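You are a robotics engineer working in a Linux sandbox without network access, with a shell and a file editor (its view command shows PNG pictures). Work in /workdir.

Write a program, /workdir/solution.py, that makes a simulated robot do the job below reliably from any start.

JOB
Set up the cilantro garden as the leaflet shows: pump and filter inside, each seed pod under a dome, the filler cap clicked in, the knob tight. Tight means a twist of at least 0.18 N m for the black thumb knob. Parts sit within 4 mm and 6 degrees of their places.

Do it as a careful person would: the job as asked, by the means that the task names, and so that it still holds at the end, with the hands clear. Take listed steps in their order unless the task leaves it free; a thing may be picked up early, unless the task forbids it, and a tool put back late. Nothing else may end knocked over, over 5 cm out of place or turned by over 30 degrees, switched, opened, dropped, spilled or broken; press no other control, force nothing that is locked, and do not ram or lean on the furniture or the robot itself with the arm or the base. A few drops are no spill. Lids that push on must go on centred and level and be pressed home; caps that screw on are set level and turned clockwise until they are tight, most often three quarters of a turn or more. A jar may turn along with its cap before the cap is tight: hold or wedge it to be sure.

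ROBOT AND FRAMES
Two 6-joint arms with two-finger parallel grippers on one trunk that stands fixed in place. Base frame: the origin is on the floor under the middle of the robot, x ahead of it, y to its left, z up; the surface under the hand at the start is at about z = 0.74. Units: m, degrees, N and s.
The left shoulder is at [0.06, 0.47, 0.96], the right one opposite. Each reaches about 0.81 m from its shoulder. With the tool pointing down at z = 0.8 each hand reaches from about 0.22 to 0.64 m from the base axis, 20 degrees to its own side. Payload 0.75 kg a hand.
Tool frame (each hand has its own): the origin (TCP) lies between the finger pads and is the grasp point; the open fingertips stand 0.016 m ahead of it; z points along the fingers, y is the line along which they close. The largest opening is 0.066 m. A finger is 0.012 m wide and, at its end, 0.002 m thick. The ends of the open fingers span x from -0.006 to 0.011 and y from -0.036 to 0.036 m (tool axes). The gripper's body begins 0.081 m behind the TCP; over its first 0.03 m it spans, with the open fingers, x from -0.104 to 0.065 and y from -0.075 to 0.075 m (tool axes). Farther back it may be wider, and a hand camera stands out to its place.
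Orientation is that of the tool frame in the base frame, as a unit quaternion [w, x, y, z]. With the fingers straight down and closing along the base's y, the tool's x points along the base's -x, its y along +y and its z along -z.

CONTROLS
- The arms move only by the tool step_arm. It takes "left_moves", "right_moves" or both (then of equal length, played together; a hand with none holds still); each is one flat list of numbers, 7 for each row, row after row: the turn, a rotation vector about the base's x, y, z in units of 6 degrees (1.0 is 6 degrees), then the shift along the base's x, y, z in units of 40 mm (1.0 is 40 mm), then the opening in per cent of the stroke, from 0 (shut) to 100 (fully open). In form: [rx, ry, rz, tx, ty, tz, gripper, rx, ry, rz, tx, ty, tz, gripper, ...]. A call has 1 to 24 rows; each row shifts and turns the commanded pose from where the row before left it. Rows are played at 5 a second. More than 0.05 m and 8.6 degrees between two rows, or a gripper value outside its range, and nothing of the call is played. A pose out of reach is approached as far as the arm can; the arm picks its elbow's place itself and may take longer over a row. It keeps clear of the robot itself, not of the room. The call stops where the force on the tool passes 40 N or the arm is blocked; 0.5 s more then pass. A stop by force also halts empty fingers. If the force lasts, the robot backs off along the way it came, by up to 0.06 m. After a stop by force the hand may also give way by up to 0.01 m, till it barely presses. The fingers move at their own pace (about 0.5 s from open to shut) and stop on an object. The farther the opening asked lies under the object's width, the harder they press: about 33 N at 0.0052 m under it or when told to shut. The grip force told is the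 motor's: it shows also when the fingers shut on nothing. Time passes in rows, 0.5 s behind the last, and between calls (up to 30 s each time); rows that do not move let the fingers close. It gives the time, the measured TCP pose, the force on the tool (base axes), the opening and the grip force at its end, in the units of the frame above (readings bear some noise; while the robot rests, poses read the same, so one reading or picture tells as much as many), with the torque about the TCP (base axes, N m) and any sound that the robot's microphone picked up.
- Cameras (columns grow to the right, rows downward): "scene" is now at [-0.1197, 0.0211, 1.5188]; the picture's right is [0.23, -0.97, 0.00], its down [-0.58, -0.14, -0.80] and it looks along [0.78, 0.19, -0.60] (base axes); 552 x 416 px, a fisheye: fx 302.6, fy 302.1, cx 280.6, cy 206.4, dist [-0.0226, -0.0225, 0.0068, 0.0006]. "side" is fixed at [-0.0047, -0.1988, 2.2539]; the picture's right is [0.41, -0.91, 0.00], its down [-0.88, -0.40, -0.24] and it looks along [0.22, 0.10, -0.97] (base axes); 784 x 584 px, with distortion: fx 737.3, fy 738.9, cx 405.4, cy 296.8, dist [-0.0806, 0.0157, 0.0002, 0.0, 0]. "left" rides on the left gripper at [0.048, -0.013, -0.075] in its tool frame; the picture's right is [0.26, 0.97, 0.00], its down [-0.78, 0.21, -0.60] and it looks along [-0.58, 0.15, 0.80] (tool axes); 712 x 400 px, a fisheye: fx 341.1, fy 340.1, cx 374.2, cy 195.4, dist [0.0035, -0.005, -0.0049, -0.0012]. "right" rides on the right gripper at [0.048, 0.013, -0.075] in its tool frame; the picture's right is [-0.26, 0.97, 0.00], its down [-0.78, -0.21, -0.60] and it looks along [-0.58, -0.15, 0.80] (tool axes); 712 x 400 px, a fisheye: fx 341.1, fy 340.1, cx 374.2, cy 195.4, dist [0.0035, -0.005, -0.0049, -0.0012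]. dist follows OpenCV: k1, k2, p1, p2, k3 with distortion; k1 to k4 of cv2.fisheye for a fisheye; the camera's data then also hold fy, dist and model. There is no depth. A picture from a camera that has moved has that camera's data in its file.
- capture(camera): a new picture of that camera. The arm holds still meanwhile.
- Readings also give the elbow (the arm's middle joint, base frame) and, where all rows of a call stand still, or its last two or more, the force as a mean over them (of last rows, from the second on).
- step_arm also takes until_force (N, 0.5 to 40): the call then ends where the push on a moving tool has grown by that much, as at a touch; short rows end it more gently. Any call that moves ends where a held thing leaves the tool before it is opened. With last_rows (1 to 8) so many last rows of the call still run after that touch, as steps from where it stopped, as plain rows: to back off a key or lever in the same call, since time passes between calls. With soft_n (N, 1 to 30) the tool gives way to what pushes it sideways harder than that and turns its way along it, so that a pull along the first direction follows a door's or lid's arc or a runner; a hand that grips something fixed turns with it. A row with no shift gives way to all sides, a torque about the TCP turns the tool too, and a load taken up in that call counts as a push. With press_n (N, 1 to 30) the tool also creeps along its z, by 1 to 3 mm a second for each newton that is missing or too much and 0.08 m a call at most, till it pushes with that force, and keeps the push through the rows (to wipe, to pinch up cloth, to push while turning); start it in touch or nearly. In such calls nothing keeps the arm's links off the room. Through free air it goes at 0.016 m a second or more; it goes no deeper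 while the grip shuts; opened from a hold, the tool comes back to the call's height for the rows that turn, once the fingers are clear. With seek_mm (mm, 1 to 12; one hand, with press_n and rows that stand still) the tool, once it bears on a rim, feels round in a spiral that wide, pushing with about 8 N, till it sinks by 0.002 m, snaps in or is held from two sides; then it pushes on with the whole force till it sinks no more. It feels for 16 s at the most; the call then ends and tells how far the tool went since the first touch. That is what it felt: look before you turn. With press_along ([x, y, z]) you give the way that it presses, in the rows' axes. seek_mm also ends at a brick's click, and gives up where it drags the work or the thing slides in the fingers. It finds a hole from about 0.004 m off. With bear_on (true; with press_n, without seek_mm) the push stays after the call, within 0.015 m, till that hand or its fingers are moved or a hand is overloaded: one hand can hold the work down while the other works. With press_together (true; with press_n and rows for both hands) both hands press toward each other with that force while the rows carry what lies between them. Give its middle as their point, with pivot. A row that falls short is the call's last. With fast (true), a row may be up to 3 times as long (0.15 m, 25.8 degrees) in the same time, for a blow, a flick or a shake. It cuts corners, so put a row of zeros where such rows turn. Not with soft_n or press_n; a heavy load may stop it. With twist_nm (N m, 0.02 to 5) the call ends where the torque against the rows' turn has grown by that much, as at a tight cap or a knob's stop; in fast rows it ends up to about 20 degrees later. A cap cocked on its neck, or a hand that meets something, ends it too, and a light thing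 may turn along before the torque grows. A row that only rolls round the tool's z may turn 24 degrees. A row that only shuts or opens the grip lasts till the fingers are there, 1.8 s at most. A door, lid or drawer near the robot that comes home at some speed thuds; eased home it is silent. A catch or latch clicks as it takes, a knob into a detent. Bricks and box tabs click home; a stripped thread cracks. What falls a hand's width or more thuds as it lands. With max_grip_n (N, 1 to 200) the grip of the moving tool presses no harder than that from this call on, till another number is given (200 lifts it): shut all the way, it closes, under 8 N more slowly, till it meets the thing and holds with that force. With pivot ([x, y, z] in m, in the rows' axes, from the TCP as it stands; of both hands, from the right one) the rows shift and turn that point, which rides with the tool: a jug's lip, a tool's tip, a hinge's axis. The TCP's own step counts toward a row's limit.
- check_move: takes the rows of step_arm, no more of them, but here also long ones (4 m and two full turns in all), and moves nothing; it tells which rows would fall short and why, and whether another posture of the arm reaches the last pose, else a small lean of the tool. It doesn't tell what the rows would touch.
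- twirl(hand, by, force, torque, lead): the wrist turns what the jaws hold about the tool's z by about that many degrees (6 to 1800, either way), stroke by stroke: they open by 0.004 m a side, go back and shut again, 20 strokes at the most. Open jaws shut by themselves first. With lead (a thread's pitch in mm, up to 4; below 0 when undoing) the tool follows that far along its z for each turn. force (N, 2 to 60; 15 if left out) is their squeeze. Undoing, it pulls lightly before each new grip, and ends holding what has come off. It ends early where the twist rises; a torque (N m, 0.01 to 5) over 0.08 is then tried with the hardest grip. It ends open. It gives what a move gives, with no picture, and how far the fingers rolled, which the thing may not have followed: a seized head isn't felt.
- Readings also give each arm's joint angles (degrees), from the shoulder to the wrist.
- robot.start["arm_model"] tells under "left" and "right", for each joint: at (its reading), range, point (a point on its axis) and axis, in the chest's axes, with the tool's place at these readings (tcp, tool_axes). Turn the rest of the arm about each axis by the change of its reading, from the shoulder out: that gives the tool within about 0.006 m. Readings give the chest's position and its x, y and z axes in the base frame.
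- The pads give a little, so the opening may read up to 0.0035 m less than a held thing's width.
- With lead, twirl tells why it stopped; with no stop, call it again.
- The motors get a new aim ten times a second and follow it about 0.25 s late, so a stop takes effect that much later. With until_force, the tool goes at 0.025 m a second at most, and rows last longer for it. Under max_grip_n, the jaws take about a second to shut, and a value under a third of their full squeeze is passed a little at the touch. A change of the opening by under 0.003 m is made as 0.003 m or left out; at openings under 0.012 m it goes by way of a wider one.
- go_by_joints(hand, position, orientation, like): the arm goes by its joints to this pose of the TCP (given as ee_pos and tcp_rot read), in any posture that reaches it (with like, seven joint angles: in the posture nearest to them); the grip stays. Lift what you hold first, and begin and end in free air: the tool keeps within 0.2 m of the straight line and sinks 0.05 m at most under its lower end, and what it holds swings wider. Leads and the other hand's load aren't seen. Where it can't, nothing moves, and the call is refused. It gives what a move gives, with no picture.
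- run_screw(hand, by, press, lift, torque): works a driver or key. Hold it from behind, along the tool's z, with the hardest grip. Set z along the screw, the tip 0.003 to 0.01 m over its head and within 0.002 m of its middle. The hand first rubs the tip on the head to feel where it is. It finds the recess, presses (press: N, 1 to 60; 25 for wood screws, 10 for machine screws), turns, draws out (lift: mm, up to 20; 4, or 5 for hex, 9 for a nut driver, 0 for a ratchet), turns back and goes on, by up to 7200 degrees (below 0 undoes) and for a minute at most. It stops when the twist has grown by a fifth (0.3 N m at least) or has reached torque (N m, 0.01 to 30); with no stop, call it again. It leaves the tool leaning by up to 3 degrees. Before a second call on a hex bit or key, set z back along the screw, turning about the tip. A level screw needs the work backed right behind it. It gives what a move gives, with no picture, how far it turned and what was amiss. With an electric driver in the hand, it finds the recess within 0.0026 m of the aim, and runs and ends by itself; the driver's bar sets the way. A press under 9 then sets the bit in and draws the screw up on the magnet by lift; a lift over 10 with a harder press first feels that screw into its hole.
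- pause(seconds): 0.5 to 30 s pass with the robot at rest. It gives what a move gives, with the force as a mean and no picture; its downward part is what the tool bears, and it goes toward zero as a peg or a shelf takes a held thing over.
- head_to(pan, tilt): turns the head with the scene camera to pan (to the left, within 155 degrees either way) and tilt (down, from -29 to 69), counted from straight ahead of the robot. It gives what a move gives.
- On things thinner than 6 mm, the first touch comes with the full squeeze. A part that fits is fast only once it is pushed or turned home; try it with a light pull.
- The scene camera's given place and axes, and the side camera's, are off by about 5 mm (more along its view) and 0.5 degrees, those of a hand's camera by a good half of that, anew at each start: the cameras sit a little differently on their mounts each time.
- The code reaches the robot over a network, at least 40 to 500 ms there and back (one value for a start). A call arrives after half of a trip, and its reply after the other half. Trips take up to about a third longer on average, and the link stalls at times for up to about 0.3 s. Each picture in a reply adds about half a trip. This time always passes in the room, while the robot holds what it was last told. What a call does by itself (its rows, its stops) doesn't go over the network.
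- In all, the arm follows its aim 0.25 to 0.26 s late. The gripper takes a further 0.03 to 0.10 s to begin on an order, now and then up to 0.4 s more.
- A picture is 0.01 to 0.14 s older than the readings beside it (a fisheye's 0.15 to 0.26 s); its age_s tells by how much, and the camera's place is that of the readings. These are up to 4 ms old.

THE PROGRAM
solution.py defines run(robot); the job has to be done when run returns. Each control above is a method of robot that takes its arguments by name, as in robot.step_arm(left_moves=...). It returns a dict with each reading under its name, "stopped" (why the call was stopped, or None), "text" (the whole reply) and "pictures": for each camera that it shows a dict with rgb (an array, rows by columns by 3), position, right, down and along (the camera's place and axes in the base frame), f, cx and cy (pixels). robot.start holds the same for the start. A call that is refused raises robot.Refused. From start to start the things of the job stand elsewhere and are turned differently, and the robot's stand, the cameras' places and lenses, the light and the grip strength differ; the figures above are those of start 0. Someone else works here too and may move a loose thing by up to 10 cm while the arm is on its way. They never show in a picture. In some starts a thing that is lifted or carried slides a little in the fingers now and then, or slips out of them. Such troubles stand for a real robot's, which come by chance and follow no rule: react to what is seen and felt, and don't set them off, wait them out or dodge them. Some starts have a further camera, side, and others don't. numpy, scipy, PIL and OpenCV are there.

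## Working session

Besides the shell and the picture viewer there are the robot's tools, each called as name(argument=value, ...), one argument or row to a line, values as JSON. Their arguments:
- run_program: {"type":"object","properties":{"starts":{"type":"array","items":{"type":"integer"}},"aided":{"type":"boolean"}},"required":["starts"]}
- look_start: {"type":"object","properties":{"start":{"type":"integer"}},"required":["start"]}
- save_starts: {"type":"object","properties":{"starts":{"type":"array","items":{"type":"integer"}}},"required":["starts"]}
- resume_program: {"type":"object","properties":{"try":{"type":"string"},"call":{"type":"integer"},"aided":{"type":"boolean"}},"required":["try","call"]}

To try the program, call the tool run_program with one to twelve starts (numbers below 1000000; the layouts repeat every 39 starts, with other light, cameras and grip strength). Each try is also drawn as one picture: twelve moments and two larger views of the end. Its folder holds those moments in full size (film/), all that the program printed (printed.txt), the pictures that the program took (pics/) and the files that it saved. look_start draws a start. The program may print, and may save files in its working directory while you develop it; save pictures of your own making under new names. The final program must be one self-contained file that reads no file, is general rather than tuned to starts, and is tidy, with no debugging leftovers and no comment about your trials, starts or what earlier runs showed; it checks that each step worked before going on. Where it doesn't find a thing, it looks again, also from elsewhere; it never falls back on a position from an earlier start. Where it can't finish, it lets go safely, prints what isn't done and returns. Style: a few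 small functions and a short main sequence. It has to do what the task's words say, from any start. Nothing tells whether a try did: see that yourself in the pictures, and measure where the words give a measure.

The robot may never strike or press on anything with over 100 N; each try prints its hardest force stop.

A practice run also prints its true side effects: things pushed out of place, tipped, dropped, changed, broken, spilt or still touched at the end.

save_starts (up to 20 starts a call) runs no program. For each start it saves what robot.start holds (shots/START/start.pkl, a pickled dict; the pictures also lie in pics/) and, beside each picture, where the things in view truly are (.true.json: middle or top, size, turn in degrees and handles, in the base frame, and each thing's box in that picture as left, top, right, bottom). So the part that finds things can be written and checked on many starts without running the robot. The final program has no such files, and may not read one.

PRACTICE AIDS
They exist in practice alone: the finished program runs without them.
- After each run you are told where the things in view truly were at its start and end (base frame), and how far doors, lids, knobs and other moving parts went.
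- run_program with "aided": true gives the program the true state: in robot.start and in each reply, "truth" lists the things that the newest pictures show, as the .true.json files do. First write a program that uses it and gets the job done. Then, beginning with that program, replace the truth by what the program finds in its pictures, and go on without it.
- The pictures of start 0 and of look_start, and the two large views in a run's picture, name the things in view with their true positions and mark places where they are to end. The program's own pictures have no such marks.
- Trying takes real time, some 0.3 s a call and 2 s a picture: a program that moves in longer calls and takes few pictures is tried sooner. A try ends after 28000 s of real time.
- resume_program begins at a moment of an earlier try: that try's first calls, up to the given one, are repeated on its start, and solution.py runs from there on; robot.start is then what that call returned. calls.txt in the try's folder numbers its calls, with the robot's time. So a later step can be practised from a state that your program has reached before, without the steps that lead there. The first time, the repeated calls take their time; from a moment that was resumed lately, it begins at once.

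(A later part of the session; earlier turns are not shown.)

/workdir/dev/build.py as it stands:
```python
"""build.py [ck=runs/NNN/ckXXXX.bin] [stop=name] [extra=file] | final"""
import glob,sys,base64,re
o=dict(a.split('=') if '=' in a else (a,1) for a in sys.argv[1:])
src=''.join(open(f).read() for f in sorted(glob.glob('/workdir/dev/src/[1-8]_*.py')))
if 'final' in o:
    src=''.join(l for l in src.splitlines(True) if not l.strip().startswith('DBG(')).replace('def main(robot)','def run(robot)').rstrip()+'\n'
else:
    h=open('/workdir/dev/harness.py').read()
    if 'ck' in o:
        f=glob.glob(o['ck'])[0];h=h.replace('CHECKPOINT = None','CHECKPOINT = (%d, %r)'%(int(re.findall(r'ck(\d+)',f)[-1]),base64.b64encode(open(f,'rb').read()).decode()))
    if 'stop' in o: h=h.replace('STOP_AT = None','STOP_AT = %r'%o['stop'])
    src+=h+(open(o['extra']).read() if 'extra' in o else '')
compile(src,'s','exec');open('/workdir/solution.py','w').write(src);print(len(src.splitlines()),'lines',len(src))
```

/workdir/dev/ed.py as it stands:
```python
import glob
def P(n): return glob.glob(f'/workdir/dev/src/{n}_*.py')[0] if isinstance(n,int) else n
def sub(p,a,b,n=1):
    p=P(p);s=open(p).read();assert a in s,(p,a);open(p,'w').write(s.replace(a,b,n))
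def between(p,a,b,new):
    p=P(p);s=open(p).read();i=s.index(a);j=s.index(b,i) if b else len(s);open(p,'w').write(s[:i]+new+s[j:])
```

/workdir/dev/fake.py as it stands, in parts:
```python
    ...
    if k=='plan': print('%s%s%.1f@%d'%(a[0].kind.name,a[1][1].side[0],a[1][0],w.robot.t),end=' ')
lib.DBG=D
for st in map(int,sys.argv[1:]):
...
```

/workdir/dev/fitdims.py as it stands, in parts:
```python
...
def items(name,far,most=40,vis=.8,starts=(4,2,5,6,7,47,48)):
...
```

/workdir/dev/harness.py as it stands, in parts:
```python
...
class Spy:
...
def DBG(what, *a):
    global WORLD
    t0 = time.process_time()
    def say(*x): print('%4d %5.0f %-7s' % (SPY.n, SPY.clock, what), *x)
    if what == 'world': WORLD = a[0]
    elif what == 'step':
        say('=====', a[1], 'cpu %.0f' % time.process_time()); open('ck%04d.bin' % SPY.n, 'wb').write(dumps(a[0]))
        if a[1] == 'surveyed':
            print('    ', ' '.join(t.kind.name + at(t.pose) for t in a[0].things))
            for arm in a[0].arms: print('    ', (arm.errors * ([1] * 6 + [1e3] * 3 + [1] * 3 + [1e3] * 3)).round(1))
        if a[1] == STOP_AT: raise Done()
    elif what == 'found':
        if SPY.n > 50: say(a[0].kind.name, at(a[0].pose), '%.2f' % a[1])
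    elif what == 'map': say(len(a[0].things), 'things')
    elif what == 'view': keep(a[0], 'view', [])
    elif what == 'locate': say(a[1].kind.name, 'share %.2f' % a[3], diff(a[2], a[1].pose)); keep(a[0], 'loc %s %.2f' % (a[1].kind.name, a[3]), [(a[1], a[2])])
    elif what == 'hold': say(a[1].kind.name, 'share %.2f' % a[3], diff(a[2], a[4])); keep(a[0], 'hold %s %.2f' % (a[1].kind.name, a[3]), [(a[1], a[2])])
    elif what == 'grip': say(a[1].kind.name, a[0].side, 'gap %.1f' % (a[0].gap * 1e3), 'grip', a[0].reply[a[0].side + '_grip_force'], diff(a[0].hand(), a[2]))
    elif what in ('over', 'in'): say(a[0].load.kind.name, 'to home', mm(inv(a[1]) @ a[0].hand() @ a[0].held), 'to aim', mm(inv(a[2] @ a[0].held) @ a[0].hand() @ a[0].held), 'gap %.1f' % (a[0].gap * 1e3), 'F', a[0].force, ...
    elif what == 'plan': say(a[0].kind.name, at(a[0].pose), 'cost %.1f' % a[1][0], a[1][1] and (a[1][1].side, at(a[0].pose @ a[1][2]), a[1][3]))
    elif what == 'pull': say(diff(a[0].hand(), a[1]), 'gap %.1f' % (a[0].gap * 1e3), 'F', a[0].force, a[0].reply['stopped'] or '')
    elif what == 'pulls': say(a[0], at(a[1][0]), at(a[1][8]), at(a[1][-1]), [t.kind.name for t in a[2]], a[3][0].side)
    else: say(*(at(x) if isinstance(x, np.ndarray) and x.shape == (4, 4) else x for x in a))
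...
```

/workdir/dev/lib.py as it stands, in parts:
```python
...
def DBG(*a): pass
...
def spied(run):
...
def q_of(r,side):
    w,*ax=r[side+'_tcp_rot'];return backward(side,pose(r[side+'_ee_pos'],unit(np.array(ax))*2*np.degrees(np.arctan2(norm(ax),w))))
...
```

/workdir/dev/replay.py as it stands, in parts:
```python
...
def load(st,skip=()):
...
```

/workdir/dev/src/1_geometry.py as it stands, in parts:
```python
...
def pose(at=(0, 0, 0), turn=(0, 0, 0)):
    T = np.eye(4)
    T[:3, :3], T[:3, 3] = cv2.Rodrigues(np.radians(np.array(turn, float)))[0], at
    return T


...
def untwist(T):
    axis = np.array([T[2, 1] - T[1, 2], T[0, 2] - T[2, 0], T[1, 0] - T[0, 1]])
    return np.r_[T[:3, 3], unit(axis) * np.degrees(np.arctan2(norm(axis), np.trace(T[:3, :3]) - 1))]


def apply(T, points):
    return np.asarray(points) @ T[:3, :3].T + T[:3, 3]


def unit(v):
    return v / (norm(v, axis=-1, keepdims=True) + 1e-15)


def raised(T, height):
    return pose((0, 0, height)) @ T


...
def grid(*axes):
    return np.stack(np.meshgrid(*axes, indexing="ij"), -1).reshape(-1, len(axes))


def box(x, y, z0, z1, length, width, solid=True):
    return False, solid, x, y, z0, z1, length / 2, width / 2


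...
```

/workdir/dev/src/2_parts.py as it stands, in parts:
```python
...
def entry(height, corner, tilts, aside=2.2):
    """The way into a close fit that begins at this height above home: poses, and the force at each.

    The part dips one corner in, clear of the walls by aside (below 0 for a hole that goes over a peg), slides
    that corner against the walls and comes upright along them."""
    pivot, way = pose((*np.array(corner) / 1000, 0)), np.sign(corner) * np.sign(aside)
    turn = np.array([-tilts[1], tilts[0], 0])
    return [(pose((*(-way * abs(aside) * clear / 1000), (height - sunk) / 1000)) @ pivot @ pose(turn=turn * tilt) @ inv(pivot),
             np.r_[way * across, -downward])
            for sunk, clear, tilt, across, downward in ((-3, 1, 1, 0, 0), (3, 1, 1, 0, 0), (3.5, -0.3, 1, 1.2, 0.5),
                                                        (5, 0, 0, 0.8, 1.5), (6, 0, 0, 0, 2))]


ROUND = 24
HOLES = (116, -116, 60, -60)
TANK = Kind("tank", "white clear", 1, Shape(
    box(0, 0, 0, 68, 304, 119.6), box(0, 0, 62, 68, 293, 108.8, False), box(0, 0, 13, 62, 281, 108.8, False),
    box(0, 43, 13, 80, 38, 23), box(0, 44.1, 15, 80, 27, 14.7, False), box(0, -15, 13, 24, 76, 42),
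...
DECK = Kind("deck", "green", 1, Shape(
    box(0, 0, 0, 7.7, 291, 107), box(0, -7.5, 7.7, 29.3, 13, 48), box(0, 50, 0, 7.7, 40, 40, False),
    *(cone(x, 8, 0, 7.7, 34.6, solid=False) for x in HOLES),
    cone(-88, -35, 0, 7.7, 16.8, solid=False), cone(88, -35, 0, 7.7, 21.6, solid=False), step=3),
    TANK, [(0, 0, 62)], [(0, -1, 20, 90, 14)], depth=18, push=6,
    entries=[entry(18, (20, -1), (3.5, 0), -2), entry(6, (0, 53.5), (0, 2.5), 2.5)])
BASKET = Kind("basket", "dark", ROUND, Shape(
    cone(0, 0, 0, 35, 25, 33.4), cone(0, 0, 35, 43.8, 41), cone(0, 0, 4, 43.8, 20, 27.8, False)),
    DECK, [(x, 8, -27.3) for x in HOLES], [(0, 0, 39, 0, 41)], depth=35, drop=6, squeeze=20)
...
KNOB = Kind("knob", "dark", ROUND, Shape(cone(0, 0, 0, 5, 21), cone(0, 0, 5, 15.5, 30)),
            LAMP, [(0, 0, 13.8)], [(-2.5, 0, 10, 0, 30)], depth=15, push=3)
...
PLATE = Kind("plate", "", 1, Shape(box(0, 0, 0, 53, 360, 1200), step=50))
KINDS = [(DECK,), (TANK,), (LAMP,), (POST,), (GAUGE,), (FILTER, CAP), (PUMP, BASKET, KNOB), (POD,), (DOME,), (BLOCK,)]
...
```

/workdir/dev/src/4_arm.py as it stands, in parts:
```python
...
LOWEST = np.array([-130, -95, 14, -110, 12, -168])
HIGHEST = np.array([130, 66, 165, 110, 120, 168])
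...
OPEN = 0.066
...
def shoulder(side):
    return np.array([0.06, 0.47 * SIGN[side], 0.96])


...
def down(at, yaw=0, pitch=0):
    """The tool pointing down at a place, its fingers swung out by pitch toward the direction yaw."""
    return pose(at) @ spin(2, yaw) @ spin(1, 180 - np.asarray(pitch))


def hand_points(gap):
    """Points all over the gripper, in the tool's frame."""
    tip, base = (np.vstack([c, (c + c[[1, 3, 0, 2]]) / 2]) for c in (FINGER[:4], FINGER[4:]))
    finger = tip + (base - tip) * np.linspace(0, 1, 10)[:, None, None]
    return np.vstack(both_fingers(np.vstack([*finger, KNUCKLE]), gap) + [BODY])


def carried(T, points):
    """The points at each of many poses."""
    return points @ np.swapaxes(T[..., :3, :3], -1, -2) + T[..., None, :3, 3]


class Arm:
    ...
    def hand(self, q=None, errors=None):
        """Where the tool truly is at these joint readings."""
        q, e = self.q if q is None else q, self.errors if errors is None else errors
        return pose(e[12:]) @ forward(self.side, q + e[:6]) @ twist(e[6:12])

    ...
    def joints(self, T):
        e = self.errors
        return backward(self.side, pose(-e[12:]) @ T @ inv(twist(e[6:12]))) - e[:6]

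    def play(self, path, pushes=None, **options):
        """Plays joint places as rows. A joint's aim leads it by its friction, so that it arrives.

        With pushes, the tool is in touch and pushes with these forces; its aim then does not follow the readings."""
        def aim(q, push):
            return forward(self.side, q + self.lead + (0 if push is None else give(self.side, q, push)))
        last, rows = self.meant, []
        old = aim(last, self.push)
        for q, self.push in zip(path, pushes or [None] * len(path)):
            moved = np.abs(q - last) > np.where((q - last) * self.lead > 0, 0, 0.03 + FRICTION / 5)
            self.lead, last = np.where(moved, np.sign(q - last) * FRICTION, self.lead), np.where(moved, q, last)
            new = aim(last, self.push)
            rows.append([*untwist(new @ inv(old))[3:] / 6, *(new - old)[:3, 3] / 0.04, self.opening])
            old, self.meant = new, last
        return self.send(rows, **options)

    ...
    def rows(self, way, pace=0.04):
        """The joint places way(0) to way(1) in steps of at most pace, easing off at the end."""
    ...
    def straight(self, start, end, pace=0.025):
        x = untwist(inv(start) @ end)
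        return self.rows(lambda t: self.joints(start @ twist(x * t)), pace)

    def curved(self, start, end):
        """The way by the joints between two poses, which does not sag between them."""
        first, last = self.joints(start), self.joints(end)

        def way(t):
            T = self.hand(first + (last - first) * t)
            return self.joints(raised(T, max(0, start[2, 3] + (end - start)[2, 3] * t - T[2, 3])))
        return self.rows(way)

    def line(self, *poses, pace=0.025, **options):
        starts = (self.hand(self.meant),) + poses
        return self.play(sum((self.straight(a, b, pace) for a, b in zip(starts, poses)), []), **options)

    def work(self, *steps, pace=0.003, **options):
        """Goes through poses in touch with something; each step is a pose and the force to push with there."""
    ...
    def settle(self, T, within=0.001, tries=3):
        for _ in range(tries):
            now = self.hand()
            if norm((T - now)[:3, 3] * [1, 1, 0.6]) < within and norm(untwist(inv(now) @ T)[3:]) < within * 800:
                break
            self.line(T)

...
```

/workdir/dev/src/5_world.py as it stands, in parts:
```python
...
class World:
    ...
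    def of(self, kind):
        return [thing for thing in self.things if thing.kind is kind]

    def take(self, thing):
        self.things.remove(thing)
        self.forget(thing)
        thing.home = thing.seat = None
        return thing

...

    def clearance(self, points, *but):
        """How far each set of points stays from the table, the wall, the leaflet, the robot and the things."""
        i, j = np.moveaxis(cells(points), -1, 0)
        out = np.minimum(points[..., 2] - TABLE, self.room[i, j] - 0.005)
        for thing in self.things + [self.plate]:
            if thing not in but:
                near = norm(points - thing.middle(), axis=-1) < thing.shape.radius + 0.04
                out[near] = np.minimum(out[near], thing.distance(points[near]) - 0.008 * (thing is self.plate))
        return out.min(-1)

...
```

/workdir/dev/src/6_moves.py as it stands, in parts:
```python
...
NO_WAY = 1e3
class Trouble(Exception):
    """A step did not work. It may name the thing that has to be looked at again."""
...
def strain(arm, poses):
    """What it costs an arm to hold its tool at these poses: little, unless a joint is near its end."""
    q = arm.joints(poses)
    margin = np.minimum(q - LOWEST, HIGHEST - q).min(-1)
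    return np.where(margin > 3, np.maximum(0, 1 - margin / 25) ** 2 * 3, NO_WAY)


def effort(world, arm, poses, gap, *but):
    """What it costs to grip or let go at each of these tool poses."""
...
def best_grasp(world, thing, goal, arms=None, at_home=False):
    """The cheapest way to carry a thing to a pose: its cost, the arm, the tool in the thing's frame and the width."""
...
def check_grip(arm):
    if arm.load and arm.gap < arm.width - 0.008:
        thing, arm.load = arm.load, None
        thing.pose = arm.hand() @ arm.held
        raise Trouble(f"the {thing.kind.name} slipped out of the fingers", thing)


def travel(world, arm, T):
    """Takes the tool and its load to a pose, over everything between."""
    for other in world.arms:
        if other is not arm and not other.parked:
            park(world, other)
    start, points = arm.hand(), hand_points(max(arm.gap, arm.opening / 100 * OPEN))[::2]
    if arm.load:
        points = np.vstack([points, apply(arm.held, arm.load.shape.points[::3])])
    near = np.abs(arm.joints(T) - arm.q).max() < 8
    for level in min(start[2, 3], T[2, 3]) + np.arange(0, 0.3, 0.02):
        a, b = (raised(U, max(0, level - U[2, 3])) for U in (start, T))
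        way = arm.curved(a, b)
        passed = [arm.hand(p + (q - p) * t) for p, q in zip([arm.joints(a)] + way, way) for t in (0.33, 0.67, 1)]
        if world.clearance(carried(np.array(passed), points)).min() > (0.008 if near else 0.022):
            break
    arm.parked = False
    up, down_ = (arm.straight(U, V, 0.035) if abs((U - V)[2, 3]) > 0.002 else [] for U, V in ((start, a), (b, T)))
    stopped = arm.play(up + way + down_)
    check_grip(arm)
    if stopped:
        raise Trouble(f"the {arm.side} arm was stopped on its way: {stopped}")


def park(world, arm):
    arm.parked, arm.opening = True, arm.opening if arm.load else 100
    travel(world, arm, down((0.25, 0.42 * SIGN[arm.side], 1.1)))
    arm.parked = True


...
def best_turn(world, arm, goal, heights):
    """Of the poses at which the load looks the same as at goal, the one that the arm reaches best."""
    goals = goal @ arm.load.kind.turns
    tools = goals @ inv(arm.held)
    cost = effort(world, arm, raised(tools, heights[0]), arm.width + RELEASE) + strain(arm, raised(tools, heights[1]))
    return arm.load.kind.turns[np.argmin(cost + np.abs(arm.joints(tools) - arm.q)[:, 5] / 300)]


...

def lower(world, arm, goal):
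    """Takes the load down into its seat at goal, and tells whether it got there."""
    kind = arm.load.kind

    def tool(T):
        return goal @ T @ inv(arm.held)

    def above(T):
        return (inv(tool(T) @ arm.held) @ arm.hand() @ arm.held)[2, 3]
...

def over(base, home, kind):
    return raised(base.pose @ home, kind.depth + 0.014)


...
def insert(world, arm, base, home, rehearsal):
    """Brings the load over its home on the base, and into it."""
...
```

View /workdir/tmp/m.png

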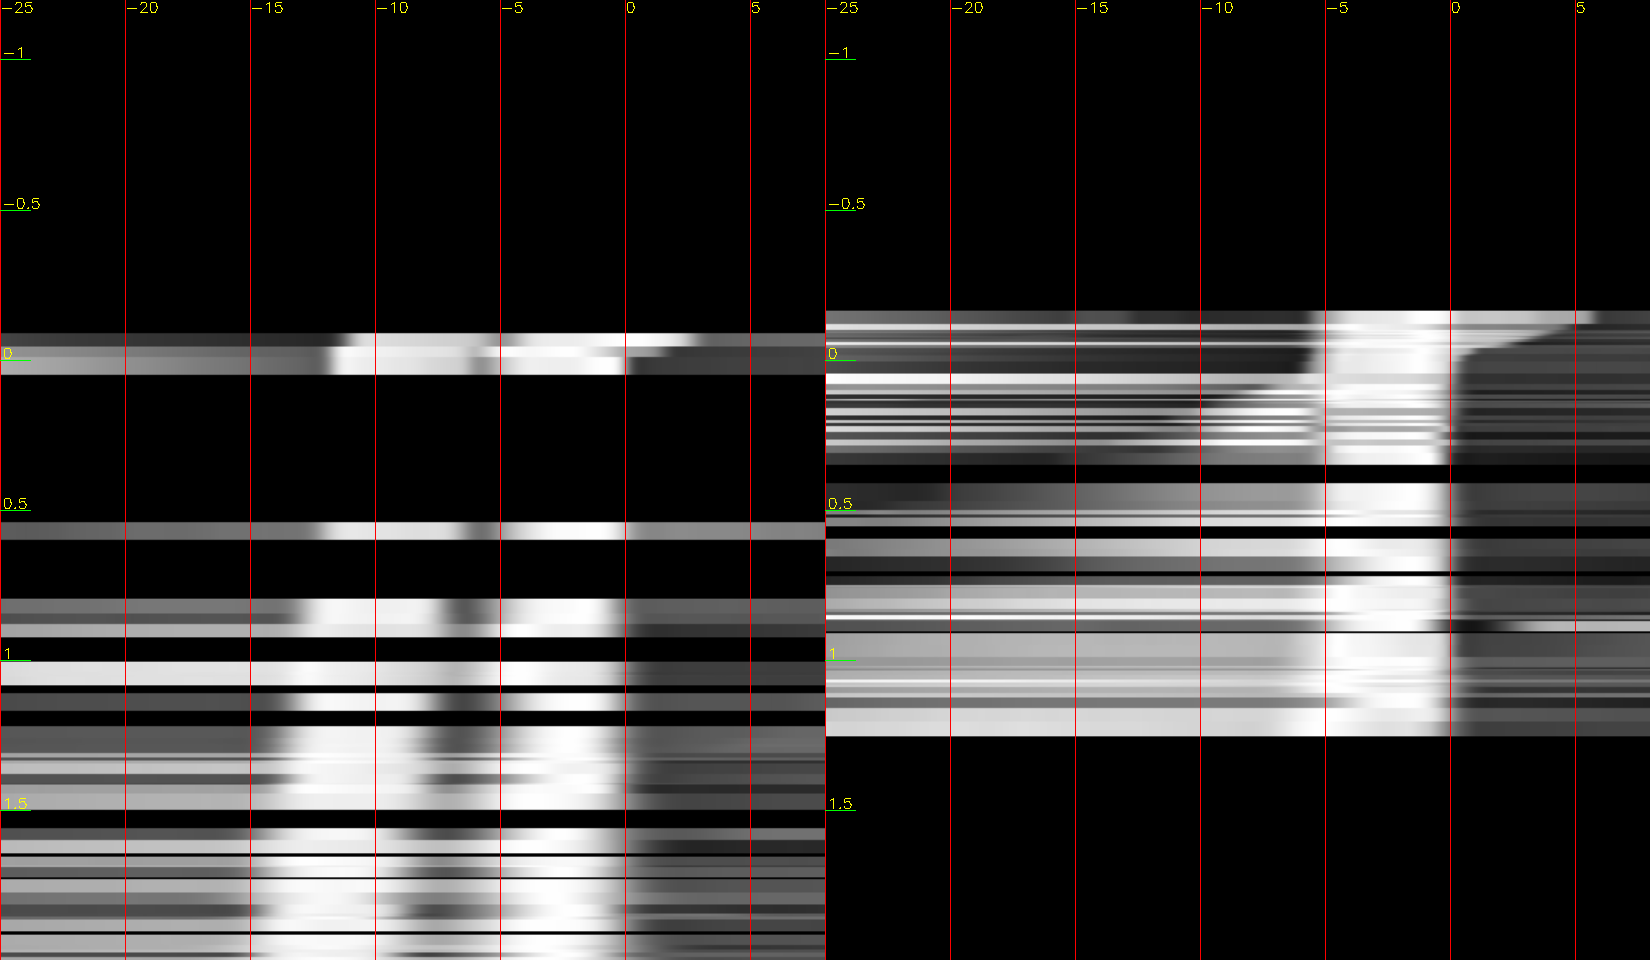

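```bash
. ~/.env; cd /workdir/dev; cat > e.py <<'EOF'
from ed import *
sub(2,'box(0, 0, 62, 68, 293, 108.8, False), box(0, 0, 13, 62, 281, 108.8, False)','box(0, 0, 66, 68, 293.4, 109, False), box(0, 0, 13, 66, 281.4, 109, False)')
sub(2,'''TANK, [(0, 0, 62)], [(0, -1, 20, 90, 14)], depth=18, push=6,
    entries=[entry(18, (20, -1), (3.5, 0), -2), entry(6, (0, 53.5), (0, 2.5), 2.5)])''','''TANK, [(0, 0, 66)], [(0, -1, 20, 90, 14)], depth=14, push=6,
    entries=[sideways(entry(22, (20, 0), (12, 0), -2.5), 53.5, 7), entry(2, (145.5, 53.5), (1, 2.5), 2)])''')
sub(2,'''

ROUND = 24''','''

def sideways(steps, edge, height):
    """An entry along y instead of downward, with the part's edge at this y ahead and at this height."""
    frame = pose((0, edge / 1000, 0), (90, 0, 0))
    return [(raised(frame @ T @ inv(frame), height / 1000), frame[:3, :3] @ force) for T, force in steps]


ROUND = 24''')
between(6,'def lower(','def over(','''def enter(world, arm, goal, steps):
    """Takes the load through the steps of an entry, and tells whether it got in."""
    turns = arm.load.kind.turns
    turn = turns[effort(world, arm, goal @ turns @ steps[1][0] @ inv(turns) @ inv(arm.held), arm.width).argmin()]
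    way = [(goal @ turn @ T @ inv(arm.held @ turn), (goal @ turn)[:3, :3] @ force) for T, force in steps]
    first, last = way[0][0], way[-1][0]
    if arm.push is None:
        arm.line(raised(first, max(0, (arm.hand() - first)[2, 3] - 0.004)), first, pace=0.012)
        arm.settle(first, 0.001)
        DBG("over", arm, goal, first)
    arm.work(*way[arm.push is None:])
    DBG("in", arm, goal, last)
    return ((last - arm.hand()) @ arm.held)[:3, 3] @ unit((last - way[-2][0])[:3, 3]) < 0.0035


def lower(world, arm, goal):
    """Takes the load down into its seat at goal, and tells whether it got there."""
    kind = arm.load.kind

    def tool(height):
        return raised(goal, height) @ inv(arm.held)

    def above(height):
        return (inv(goal) @ arm.hand() @ arm.held)[2, 3] - height
    if not kind.entries:
        arm.line(tool(kind.depth + 0.004))
        arm.settle(tool(kind.depth + 0.004), 0.0013)
        DBG("over", arm, goal, tool(kind.depth + 0.004))
    if not all(enter(world, arm, goal, steps) for steps in kind.entries):
        return False
    while above(kind.drop) > 0.025:
        height = above(0.02)
        if arm.work((tool(height), (0, 0, 0)), pace=0.007) or above(height) > 0.01:
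            return False
    arm.work((tool(kind.drop), (0, 0, 0)), *[(tool(kind.drop), (0, 0, -kind.push))] * (2 * bool(kind.push)), pace=0.007)
    DBG("in", arm, goal, tool(kind.drop))
    return above(kind.drop) < (0.016 if kind is KNOB else 0.002 if kind.push else 0.004)


''')
sub(2,'''(5, 0, 0, 0.8, 1.5), (6, 0, 0, 0, 2))''','''(5, 0, 0, 0.8, 1.5), (6, 0, 0, 0, 2))''')
EOF
python e.py; python - <<'EOF'
import sys;sys.path.insert(0,'/workdir/dev')
from lib import *
for st in DECK.entries:
    for T,f in st: print((untwist(T)*[1e3,1e3,1e3,1,1,1]).round(1),f, apply(T,[.02,.0535,0])*1e3)
EOF
```

```text
[ 14.1 -28.    7.   -0.    0.   12. ] [0. 0. 0.] [22.5 28.5  7. ]
[ 14.1 -22.    7.   -0.    0.   12. ] [0. 0. 0.] [22.5 34.5  7. ]
[ 10.8 -21.5   7.   -0.    0.   12. ] [-1.2  0.5 -0. ] [19.25 35.    7.  ]
[  0. -17.   7.   0.   0.   0.] [-0.8  1.5 -0. ] [20.  36.5  7. ]
[  0. -16.   7.   0.   0.   0.] [ 0.  2. -0.] [20.  37.5  7. ]
[-2.  -1.9  9.9 -2.5  1.   0. ] [0. 0. 0.] [18.0191 51.5478  7.1896]
[-2.  -1.9  3.9 -2.5  1.   0. ] [0. 0. 0.] [18.0191 51.5478  1.1896]
[ 0.6  0.7  3.4 -2.5  1.   0. ] [ 1.2  1.2 -0.5] [20.6191 54.1478  0.6896]
[ 0.  0. -3.  0.  0.  0.] [ 0.8  0.8 -1.5] [20.  53.5 -3. ]
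[ 0.  0. -4.  0.  0.  0.] [ 0.  0. -2.] [20.  53.5 -4. ]
```

```bash
. ~/.env; cd /workdir/dev; cat > e.py <<'EOF'
from ed import *
sub(2,'(height - sunk) / 1000))','max(0, height - sunk) / 1000))')
sub(6,'@ unit((last - way[-2][0])[:3, 3]) < 0.0035','@ unit(way[-1][1]) < 0.0035')
EOF
python e.py; python fake.py 47 && python build.py ck=../runs/016_start9/ck0155.bin
```

```text
deckl0.1@0 pumpl0.1@50 filterl1.0@77 deckl0.0@107 basketr0.4@140 basketr3.7@170 basketr0.7@196 basketl5.9@229 podr1.0@261 podr4.3@291 podr1.0@320 podl4.7@347 domer0.1@379 domer2.9@407 domer0.3@431 domer3.7@454 gaugel0.1@481 capl1.9@510 postl6.2@544 lampl5.2@583 knobl2.1@615 
 47 calls 364 sim 652 cpu 13
1584 lines 325543
```

resume_program(
  try="016_start9",
  call=155,
  aided=true,
)

```text
start 9: the program ran to its end; ended at 443 s after 58 calls; force stops 0; side effects: herb basket1 is still touched; picture: runs/018_start9/film.png
truly, at the start (base frame, m): garden tank middle [0.427, 0.03, 0.78], turned -90.0 degrees; water pump middle [0.633, 0.193, 0.762], turned -51.0 degrees; blue filter middle [0.228, 0.486, 0.759], turned 164.0 degrees; green deck middle [0.249, 0.027, 0.755], turned -95.0 degrees; net basket middle [0.453, -0.238, 0.762], turned -133.0 degrees; cilantro seed pod middle [0.388, -0.378, 0.764], turned -36.0 degrees; clear dome middle [0.569, -0.04, 0.759], turned -158.0 degrees; net basket middle [0.544, -0.423, 0.762], turned -66.0 degrees; cilantro seed pod middle [0.472, -0.161, 0.764], turned -2.0 degrees; clear dome middle [0.265, -0.349, 0.759], turned 147.0 degrees; net basket middle [0.49, -0.345, 0.762], turned -137.0 degrees; cilantro seed pod middle [0.55, -0.131, 0.764], turned 22.0 degrees; clear dome middle [0.373, -0.231, 0.759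], turned -66.0 degrees; net basket middle [0.39, -0.505, 0.762], turned 77.0 degrees; cilantro seed pod middle [0.412, -0.154, 0.764], turned -168.0 degrees; clear dome middle [0.291, -0.223, 0.759], turned -69.0 degrees
truly, at the end (base frame, m): garden tank middle [0.327, 0.035, 0.78], turned -88.0 degrees; water pump middle [0.311, 0.047, 0.774], turned -88.0 degrees; blue filter middle [0.312, 0.01, 0.771], turned -88.0 degrees; green deck middle [0.326, 0.035, 0.821], turned -88.0 degrees; net basket middle [0.453, -0.238, 0.762], turned -133.0 degrees; cilantro seed pod middle [0.388, -0.378, 0.764], turned -36.0 degrees; clear dome middle [0.569, -0.04, 0.759], turned -158.0 degrees; net basket middle [0.497, -0.071, 1.064], turned -3.0 degrees; cilantro seed pod middle [0.472, -0.161, 0.764], turned -2.0 degrees; clear dome middle [0.265, -0.349, 0.759], turned 147.0 degrees; net basket middle [0.339, -0.081, 0.802], turned -103.0 degrees; cilantro seed pod middle [0.55, -0.131, 0.764], turned 22.0 degrees; clear dome middle [0.373, -0.231, 0.759], turned -66.0 degrees; net basket middle [0.39, -0.505, 0.762], turned 77.0 degrees; cilantro seed pod middle [0.412, -0.154, 0.764], turned -168.0 degrees; clear dome middle [0.291, -0.223, 0.759], turned -69.0 degrees
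```

```bash
cd /workdir/runs; cut -c1-220 018_start9/log.txt | grep -v "new keys" | head -120
```

```text
 155     0 step    ===== deck cpu 0
 155     0 plan    deck <114 -1 833 y-90 l0> cost 0.0 ('left', '<116 -1 864 y180 l180>', 0.014)
 158   357 locate  tank share 0.87 [-0.0 0.5 -0.4 | 0.0 0.1 0.2]
 161   360 locate  deck share 0.77 [0.8 0.1 1.7 | -0.2 0.1 -0.0]
 166   367 grip    deck left gap 13.5 grip 32.7 [0.5 -0.1 -0.4 | -0.0 -0.2 0.1]
 170   372 hold    deck share 0.82 [-0.0 0.1 -0.0 | 0.0 0.1 -0.1]
 171   372 locate  tank share 0.69 [0.8 -0.4 0.1 | 0.0 -0.1 0.1]
 171   372 locate  tank share 0.00 [-0.2 0.6 -0.5 | 0.0 0.1 0.2]
 171   372 recall  [0.0 0.0 0.0 | -0.0 0.0 -0.0]
 173   375 over    deck to home (14.9 -28.2 6.0 | -0.1 -0.1 12.3) to aim (0.8 -0.4 -1.0 | -0.1 -0.1 0.3) gap 13.5 F [-0.3  0.2 -0.4] 
 174   379 in      deck to home (-0.7 -15.4 5.4 | -0.0 -0.2 -0.0) to aim (-0.7 0.6 -1.6 | -0.0 -0.2 -0.0) gap 13.5 F [-0.1 -0.9 -3.3] 
 175   383 in      deck to home (-0.0 0.1 1.4 | -0.1 -0.5 -0.0) to aim (-0.0 0.1 1.4 | -0.1 -0.5 -0.0) gap 13.5 F [ 1.5 -1.2 -1.5] 
 176   385 in      deck to home (-0.2 -0.2 1.2 | -0.1 -0.4 -0.0) to aim (-0.2 -0.2 1.2 | -0.1 -0.4 -0.0) gap 13.5 F [ 2.43 -2.62  4.62] 
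 182   391 locate  deck share 0.87 [-0.0 -0.0 0.9 | -0.1 0.4 0.0]
 182   391 locate  tank share 0.98 [-0.1 0.0 0.0 | -0.1 0.0 0.2]
 182   391 step    ===== basket cpu 3
 182   391 plan    basket <495 -346 740 y0 l0> cost 0.4 ('right', '<498 -346 790 y-180 l180>', 0.041)
 186   402 locate  basket share 0.74 [-0.3 0.1 0.1 | -0.0 -0.0 0.0]
 190   407 grip    basket right gap 39.0 grip 19.4 [-0.6 0.1 -1.3 | -0.2 0.1 0.5]
 195   416 hold    basket share 0.72 [1.0 0.5 0.4 | -0.2 -0.3 0.0]
 195   416 locate  deck share 0.87 [0.0 -0.3 0.4 | -0.0 0.0 -0.0]
 196   418 over    basket to home (-0.5 -0.5 38.7 | 0.2 -0.1 -0.4) to aim (-0.5 -0.5 -0.3 | 0.2 -0.1 -0.4) gap 39.0 F [0.  0.7 0.7] 
 198   420 in      basket to home (-0.2 -1.1 6.0 | 0.0 0.0 0.3) to aim (-0.2 -1.1 -0.0 | 0.0 0.0 0.3) gap 39.0 F [0.7 0.7 1.1] 
 203   425 locate  basket share 0.84 [1.1 -1.4 1.6 | -0.5 -0.8 0.0]
 203   425 locate  deck share 0.89 [-0.3 -0.1 0.6 | -0.0 0.0 0.0]
 203   425 step    ===== basket cpu 7
 203   425 plan    basket <549 -424 740 y-1 l0> cost 4.4 ('right', '<545 -417 787 y-61 l150>', 0.041)
 206   431 locate  basket share 0.78 [-0.6 0.0 0.1 | -0.0 -0.0 -0.0]
 210   436 grip    basket right gap 39.8 grip 18.8 [0.7 0.3 -0.5 | -0.1 -0.0 -0.3]
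  REFUSED step_arm row 3 steps farther than a row can; nothing moved
Traceback (most recent call last):
  File "solution.py", line 1578, in run
    SPY.n, WORLD = CHECKPOINT[0], loads(base64.b64decode(CHECKPOINT[1])); finish(WORLD)
                                                                          ~~~~~~^^^^^^^
  File "solution.py", line 1476, in finish
    attempt(world, put_in, kind, home)
    ~~~~~~~^^^^^^^^^^^^^^^^^^^^^^^^^^^
  File "solution.py", line 1464, in attempt
    return step(world, *arguments)
  File "solution.py", line 1484, in put_in
    install(world, kind, home)
    ~~~~~~~^^^^^^^^^^^^^^^^^^^
  File "solution.py", line 1240, in install
    seat = insert(world, arm, base, home, rehearsal)
  File "solution.py", line 1201, in insert
    travel(world, arm, over(base, home, kind) @ inv(arm.held))
    ~~~~~~^^^^^^^^^^^^^^^^^^^^^^^^^^^^^^^^^^^^^^^^^^^^^^^^^^^^
  File "solution.py", line 1004, in travel
    stopped = arm.play(up + way + down_)
  File "solution.py", line 544, in play
    return self.send(rows, **options)
           ~~~~~~~~~^^^^^^^^^^^^^^^^^
  File "solution.py", line 549, in send
    if self.note(self.robot.step_arm(**moves, **options))["stopped"]:
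                 ~~~~~~~~~~~~~~~~~~~^^^^^^^^^^^^^^^^^^^^
  File "solution.py", line 1507, in call
    try: out = getattr(s.r, name)(**k)
               ~~~~~~~~~~~~~~~~~~^^^^^
Refused: row 3 steps farther than a row can; nothing moved

END call 213 clock 443 real time 216 cpu 8
```

```bash
. ~/.env; cd /workdir/dev; cat >> lib.py <<'EOF'
def ck(run,n):
    import zlib,io
    d={'robot':FakeRobot}
    for k in [k for ks in KINDS+[(PLATE,)] for k in ks]:
        d['k'+k.name],d['s'+k.name]=k,k.shape
        for i,h in enumerate(k.homes): d['h%d'%i+k.name]=h
    for nm,c in globals().items():
        if isinstance(c,type): d['c'+nm]=c
    u=pickle.Unpickler(io.BytesIO(zlib.decompress(open(glob.glob(f'/workdir/runs/{run}*/ck{n:04d}.bin')[0],'rb').read())));u.persistent_load=d.get;return u.load()
EOF
cat > a.py <<'EOF'
from lib import *
w=ck('018',203);S=spied('018');arm=w.arms[1]
for n in range(209,213): print(S[n]['head'],q_of(S[n],'right').round(1),S[n]['right_ee_pos'])
deck=w.of(DECK)[0];th=min(w.of(BASKET),key=lambda t:norm(t.pose[:2,3]-[.549,-.424]))
plan=best_grasp(w,th,deck.pose@raised(BASKET.homes[1],.006),at_home=True)
arm.q=q_of(S[211],'right');arm.load=w.take(th);arm.held=inv(plan[2]);arm.width=.041
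home=BASKET.homes[1];home=home@best_turn(w,arm,deck.pose@home,(.006,.047));T=over(deck,home,BASKET)@inv(arm.held)
print(arm.joints(T).round(1),T[:3,3])
start=arm.hand();points=np.vstack([hand_points(.04)[::2],apply(arm.held,arm.load.shape.points[::3])])
for level in min(start[2,3],T[2,3])+np.arange(0,.3,.02):
    a,b=(raised(U,max(0,level-U[2,3])) for U in (start,T));way=arm.curved(a,b)
    passed=[arm.hand(p+(q-p)*t) for p,q in zip([arm.joints(a)]+way,way) for t in (.33,.67,1)]
    c=w.clearance(carried(np.array(passed),points));print('%.2f'%level,len(way),'%.3f'%c.min(),c.argmin(),passed[c.argmin()][:3,3].round(2),arm.joints(a).round(),arm.joints(b).round())
EOF
python a.py
```

```text
209 434.9 real 1.1 step_arm {'right_moves': 1} [ 17.8  38.5  93.1 -39.3  50.9 -73.9] [0.5401, -0.4188, 0.7855]
210 436.3 real 2.1 step_arm {'right_moves': 1, 'max_grip_n': 20} [ 17.7  38.5  92.9 -39.3  50.7 -73.6] [0.5411, -0.419, 0.7854]
211 437.6 real 2.8 step_arm {'right_moves': 3} [ 17.8  34.9  92.9 -37.2  53.5 -76.6] [0.5398, -0.4186, 0.8138]
212 442.6 real 10.3 step_arm {'right_moves': 24} [  48.2   47.4   12.9  -16.9  101.2 -139.8] [0.4896, -0.0751, 1.086]
[  69.6   55.6   40.8  -12.7   57.4 -151.6] [0.3277 0.1468 0.8747]
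0.82 18 0.007 20 [ 0.54 -0.15  0.84] [ 18.  35.  93. -37.  54. -77.] [  70.   56.   41.  -13.   57. -152.]
0.84 18 0.009 43 [0.4  0.09 0.87] [ 18.  33.  92. -36.  56. -79.] [  70.   56.   41.  -13.   57. -152.]
0.86 18 0.011 43 [0.4  0.09 0.87] [ 18.  31.  92. -35.  58. -81.] [  70.   56.   41.  -13.   57. -152.]
0.88 18 0.014 45 [0.38 0.11 0.88] [ 18.  29.  91. -34.  60. -83.] [  70.   56.   41.  -13.   57. -152.]
0.90 18 0.014 1 [ 0.55 -0.39  0.9 ] [ 18.  27.  89. -33.  63. -85.] [  70.   55.   38.  -12.   61. -152.]
0.92 18 0.014 1 [ 0.55 -0.39  0.92] [ 18.  25.  88. -32.  66. -86.] [  70.   55.   35.  -12.   64. -153.]
0.94 18 0.014 1 [ 0.55 -0.39  0.94] [ 18.  24.  86. -31.  68. -88.] [  70.   55.   30.  -11.   68. -154.]
0.96 18 0.011 0 [ 0.55 -0.4   0.96] [ 18.  23.  84. -31.  71. -90.] [  70.   58.   22.  -11.   74. -156.]
0.98 18 0.011 0 [ 0.55 -0.4   0.98] [ 18.  22.  82. -30.  74. -92.] [  70.   61.   12.  -11.   81. -157.]
1.00 18 0.011 0 [ 0.55 -0.4   1.  ] [ 18.  21.  79. -30.  77. -94.] [  70.   59.   12.  -11.   83. -157.]
1.02 17 0.011 0 [ 0.55 -0.4   1.02] [ 18.  20.  76. -29.  80. -96.] [  70.   57.   12.  -10.   84. -158.]
1.04 17 0.015 0 [ 0.55 -0.4   1.04] [ 18.  20.  73. -29.  83. -98.] [  70.   55.   12.  -10.   86. -158.]
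1.06 17 0.014 1 [ 0.55 -0.39  1.06] [ 18.  20.  69. -29.  86. -99.] [  70.   54.   12.  -10.   88. -158.]
1.08 17 0.015 0 [ 0.55 -0.4   1.08] [  18.   20.   65.  -29.   90. -101.] [  70.   52.   12.  -10.   89. -159.]
1.10 17 0.015 0 [ 0.55 -0.4   1.1 ] [  18.   21.   60.  -29.   93. -103.] [  70.   51.   12.  -10.   91. -159.]
```

```bash
. ~/.env; cd /workdir/dev; cat > e.py <<'EOF'
from ed import *
sub(4,'''            rows.append([*untwist(new @ inv(old))[3:] / 6, *(new - old)[:3, 3] / 0.04, self.opening])
''','''            row = np.r_[untwist(new @ inv(old))[3:] / 6, (new - old)[:3, 3] / 0.04]
            count = int(max(norm(row[:3]) / 1.4, norm(row[3:]) / 1.2)) + 1
            rows += [[*row / count, self.opening]] * count
''')
between(4,'    def curved(','    def line(','''    def curved(self, start, end, bow=0.0):
        """The way by the joints between two poses. It does not sag, and bows up and toward the shoulder by bow."""
        first, last = self.joints(start), self.joints(end)

        def way(t):
            T = self.hand(first + (last - first) * t)
            inward = unit((shoulder(self.side) - T[:3, 3]) * [1, 1, 0]) + [0, 0, 0.5]
            T = raised(T, max(0, start[2, 3] + (end - start)[2, 3] * t - T[2, 3]))
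            return self.joints(pose(inward * bow * np.sin(np.pi * t)) @ T)
        return self.rows(way)

''')
between(6,'def travel(','def park(','''def lifted(arm, T, level):
    """The pose T, raised as near to this level as the arm can."""
    poses = np.array([raised(T, height) for height in np.linspace(0, max(0, level - T[2, 3]), 12)])
    return poses[np.cumprod(strain(arm, poses[1:]) < NO_WAY).sum()]


def route(world, arm, start, end):
    """The joint places of a way that goes up, across as low and as directly as is clear, and down."""
    points, ways = hand_points(max(arm.gap, arm.opening / 100 * OPEN))[::2], []
    if arm.load:
        points = np.vstack([points, apply(arm.held, arm.load.shape.points[::3])])
    wanted = 0.008 if np.abs(arm.joints(end) - arm.joints(start)).max() < 8 else 0.022
    for rise, bow in sorted(grid(np.arange(0, 0.25, 0.02), (0, 0.06, 0.12)), key=sum):
        a, b = (lifted(arm, T, min(start[2, 3], end[2, 3]) + rise) for T in (start, end))
        way = arm.curved(a, b, bow)
        q = np.linspace([arm.joints(a)] + way[:-1], way, 4)[1:].reshape(-1, 6)
        beyond = max(0, (LOWEST - q).max(), (q - HIGHEST).max())
        clear = world.clearance(carried(arm.hand(q), points), slack=wanted - 0.002).min() - 0.002 * beyond
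        ways.append((clear - (rise + bow) / 50, a, way, b))
        if clear > wanted:
            break
    DBG("route", rise, bow, clear, beyond)
    _, a, way, b = ways[-1] if clear > wanted else max(ways, key=lambda w: w[0])
    up, down_ = (arm.straight(U, V, 0.035) if abs((U - V)[2, 3]) > 0.002 else [] for U, V in ((start, a), (b, end)))
    return up + way + down_


def travel(world, arm, T):
    """Takes the tool and its load to a pose, clear of everything between."""
    for other in world.arms:
        if other is not arm and not other.parked:
            park(world, other)
    arm.parked = False
    stopped = arm.play(route(world, arm, arm.hand(), T))
    check_grip(arm)
    if stopped:
        raise Trouble(f"the {arm.side} arm was stopped on its way: {stopped}")


''')
sub(5,'def clearance(self, points, *but):','def clearance(self, points, *but, slack=0.0):')
sub(5,'self.room[i, j] - 0.005)','self.room[i, j] - 0.005 + slack)')
sub('harness.py',"    elif what == 'map':","    elif what == 'route':\n        if a[1] or a[2] < 0.008 or a[0] > 0.2 or a[3]: say('rise %.2f bow %.2f clear %.3f beyond %.0f' % a)\n    elif what == 'map':")
sub('fake.py',"lib.DBG=D","    if k=='route' and (a[1] or a[2]<.008 or a[0]>.2 or a[3]): print('[rise %.2f bow %.2f clear %.3f beyond %.0f]'%a,end=' ')\nlib.DBG=D")
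EOF
python e.py; python fake.py 47 2 4 5 6 7 48
```

```text
deckl0.1@0 pumpl0.1@50 filterl1.0@77 deckl0.0@107 basketr0.4@140 basketr3.7@170 basketr0.7@196 basketl5.9@229 podr1.0@261 podr4.3@291 podr1.0@320 podl4.7@347 domer0.1@379 domer2.9@407 domer0.3@431 [rise 0.02 bow 0.06 clear 0.023 beyond 0] domer3.7@453 [rise 0.02 bow 0.06 clear 0.025 beyond 0] gaugel0.1@477 capl1.9@507 [rise 0.02 bow 0.06 clear 0.024 beyond 0] postl6.2@540 lampl5.2@579 knobl2.1@610 
 47 calls 363 sim 647 cpu 19
deckl0.0@0 pumpl0.4@229 filterl0.9@261 deckl0.0@289 basketr3.5@326 basketr0.4@360 [rise 0.00 bow 0.06 clear 0.028 beyond 0] basketr1.7@388 basketr0.4@415 podr4.1@444 podr1.0@470 podr2.3@497 podr3.5@524 domer2.7@555 domer0.2@580 [rise 0.00 bow 0.06 clear 0.024 beyond 0] domer1.1@601 [rise 0.00 bow 0.06 clear 0.022 beyond 0] domer3.0@631 [rise 0.02 bow 0.06 clear 0.022 beyond 0] gaugel3.2@655 capl1.1@688 postl5.7@717 lampl4.5@756 knobl0.9@791 [rise 0.04 bow 0.12 clear 0.022 beyond 0] 
 2 calls 467 sim 821 cpu 30
deckl0.0@0 pumpl0.1@115 filterl0.9@142 deckl0.0@172 basketr0.4@211 basketr4.0@240 basketr0.4@265 basketl6.3@289 podr1.0@319 podr4.6@344 podr2.1@371 podr2.9@401 domer0.1@425 domer3.1@451 domer0.3@474 domer3.9@497 [rise 0.02 bow 0.06 clear 0.024 beyond 0] gaugel1.5@526 capl1.6@566 [rise 0.00 bow 0.06 clear 0.025 beyond 0] postl5.7@603 lampl2.4@642 [rise 0.02 bow 0.06 clear 0.023 beyond 0] knobl0.9@700 
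 4 calls 416 sim 729 cpu 30
deckl0.0@0 pumpl0.2@152 filterl0.9@179 deckl0.0@214 basketr0.4@246 basketr3.8@272 basketr0.4@296 basketr1.8@320 podr1.0@349 podr4.4@376 podr1.1@402 [rise 0.00 bow 0.06 clear 0.029 beyond 0] podr5.1@431 domer0.1@453 domer3.0@481 [rise 0.02 bow 0.06 clear 0.027 beyond 0] domer0.3@505 domer1.5@527 gaugel0.1@551 capl1.4@581 [rise 0.00 bow 0.06 clear 0.022 beyond 0] postl6.0@614 lampl1.8@653 knobl2.0@689 [rise 0.02 bow 0.06 clear 0.023 beyond 0] 
 5 calls 414 sim 722 cpu 29
deckl0.0@0 pumpl0.4@149 filterl0.7@181 deckl0.0@213 basketr3.4@250 basketr0.4@284 basketr2.0@313 basketr3.9@339 podr4.0@362 podr1.0@392 podr2.2@417 podr1.1@440 domer2.6@463 domer0.1@490 [rise 0.00 bow 0.06 clear 0.023 beyond 0] domer1.1@512 [rise 0.00 bow 0.06 clear 0.022 beyond 0] domer3.6@539 [rise 0.04 bow 0.06 clear 0.022 beyond 0] gaugel8.4@567 capl1.2@602 postl5.7@632 lampl2.9@670 knobl0.9@707 
 6 calls 419 sim 740 cpu 31
deckr0.0@0 pumpl0.3@157 filterl0.9@186 deckl0.0@214 basketr0.4@246 basketr3.9@275 basketr0.8@305 basketr1.9@328 podr1.0@357 podr4.5@384 podr1.1@413 podr3.5@439 domer0.1@465 domer3.0@491 domer1.0@517 [rise 0.02 bow 0.06 clear 0.024 beyond 0] domer2.9@543 [rise 0.04 bow 0.06 clear 0.025 beyond 0] gaugel0.1@569 capr6.2@599 postl5.7@641 Trouble: there is no way to move the lamp
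```

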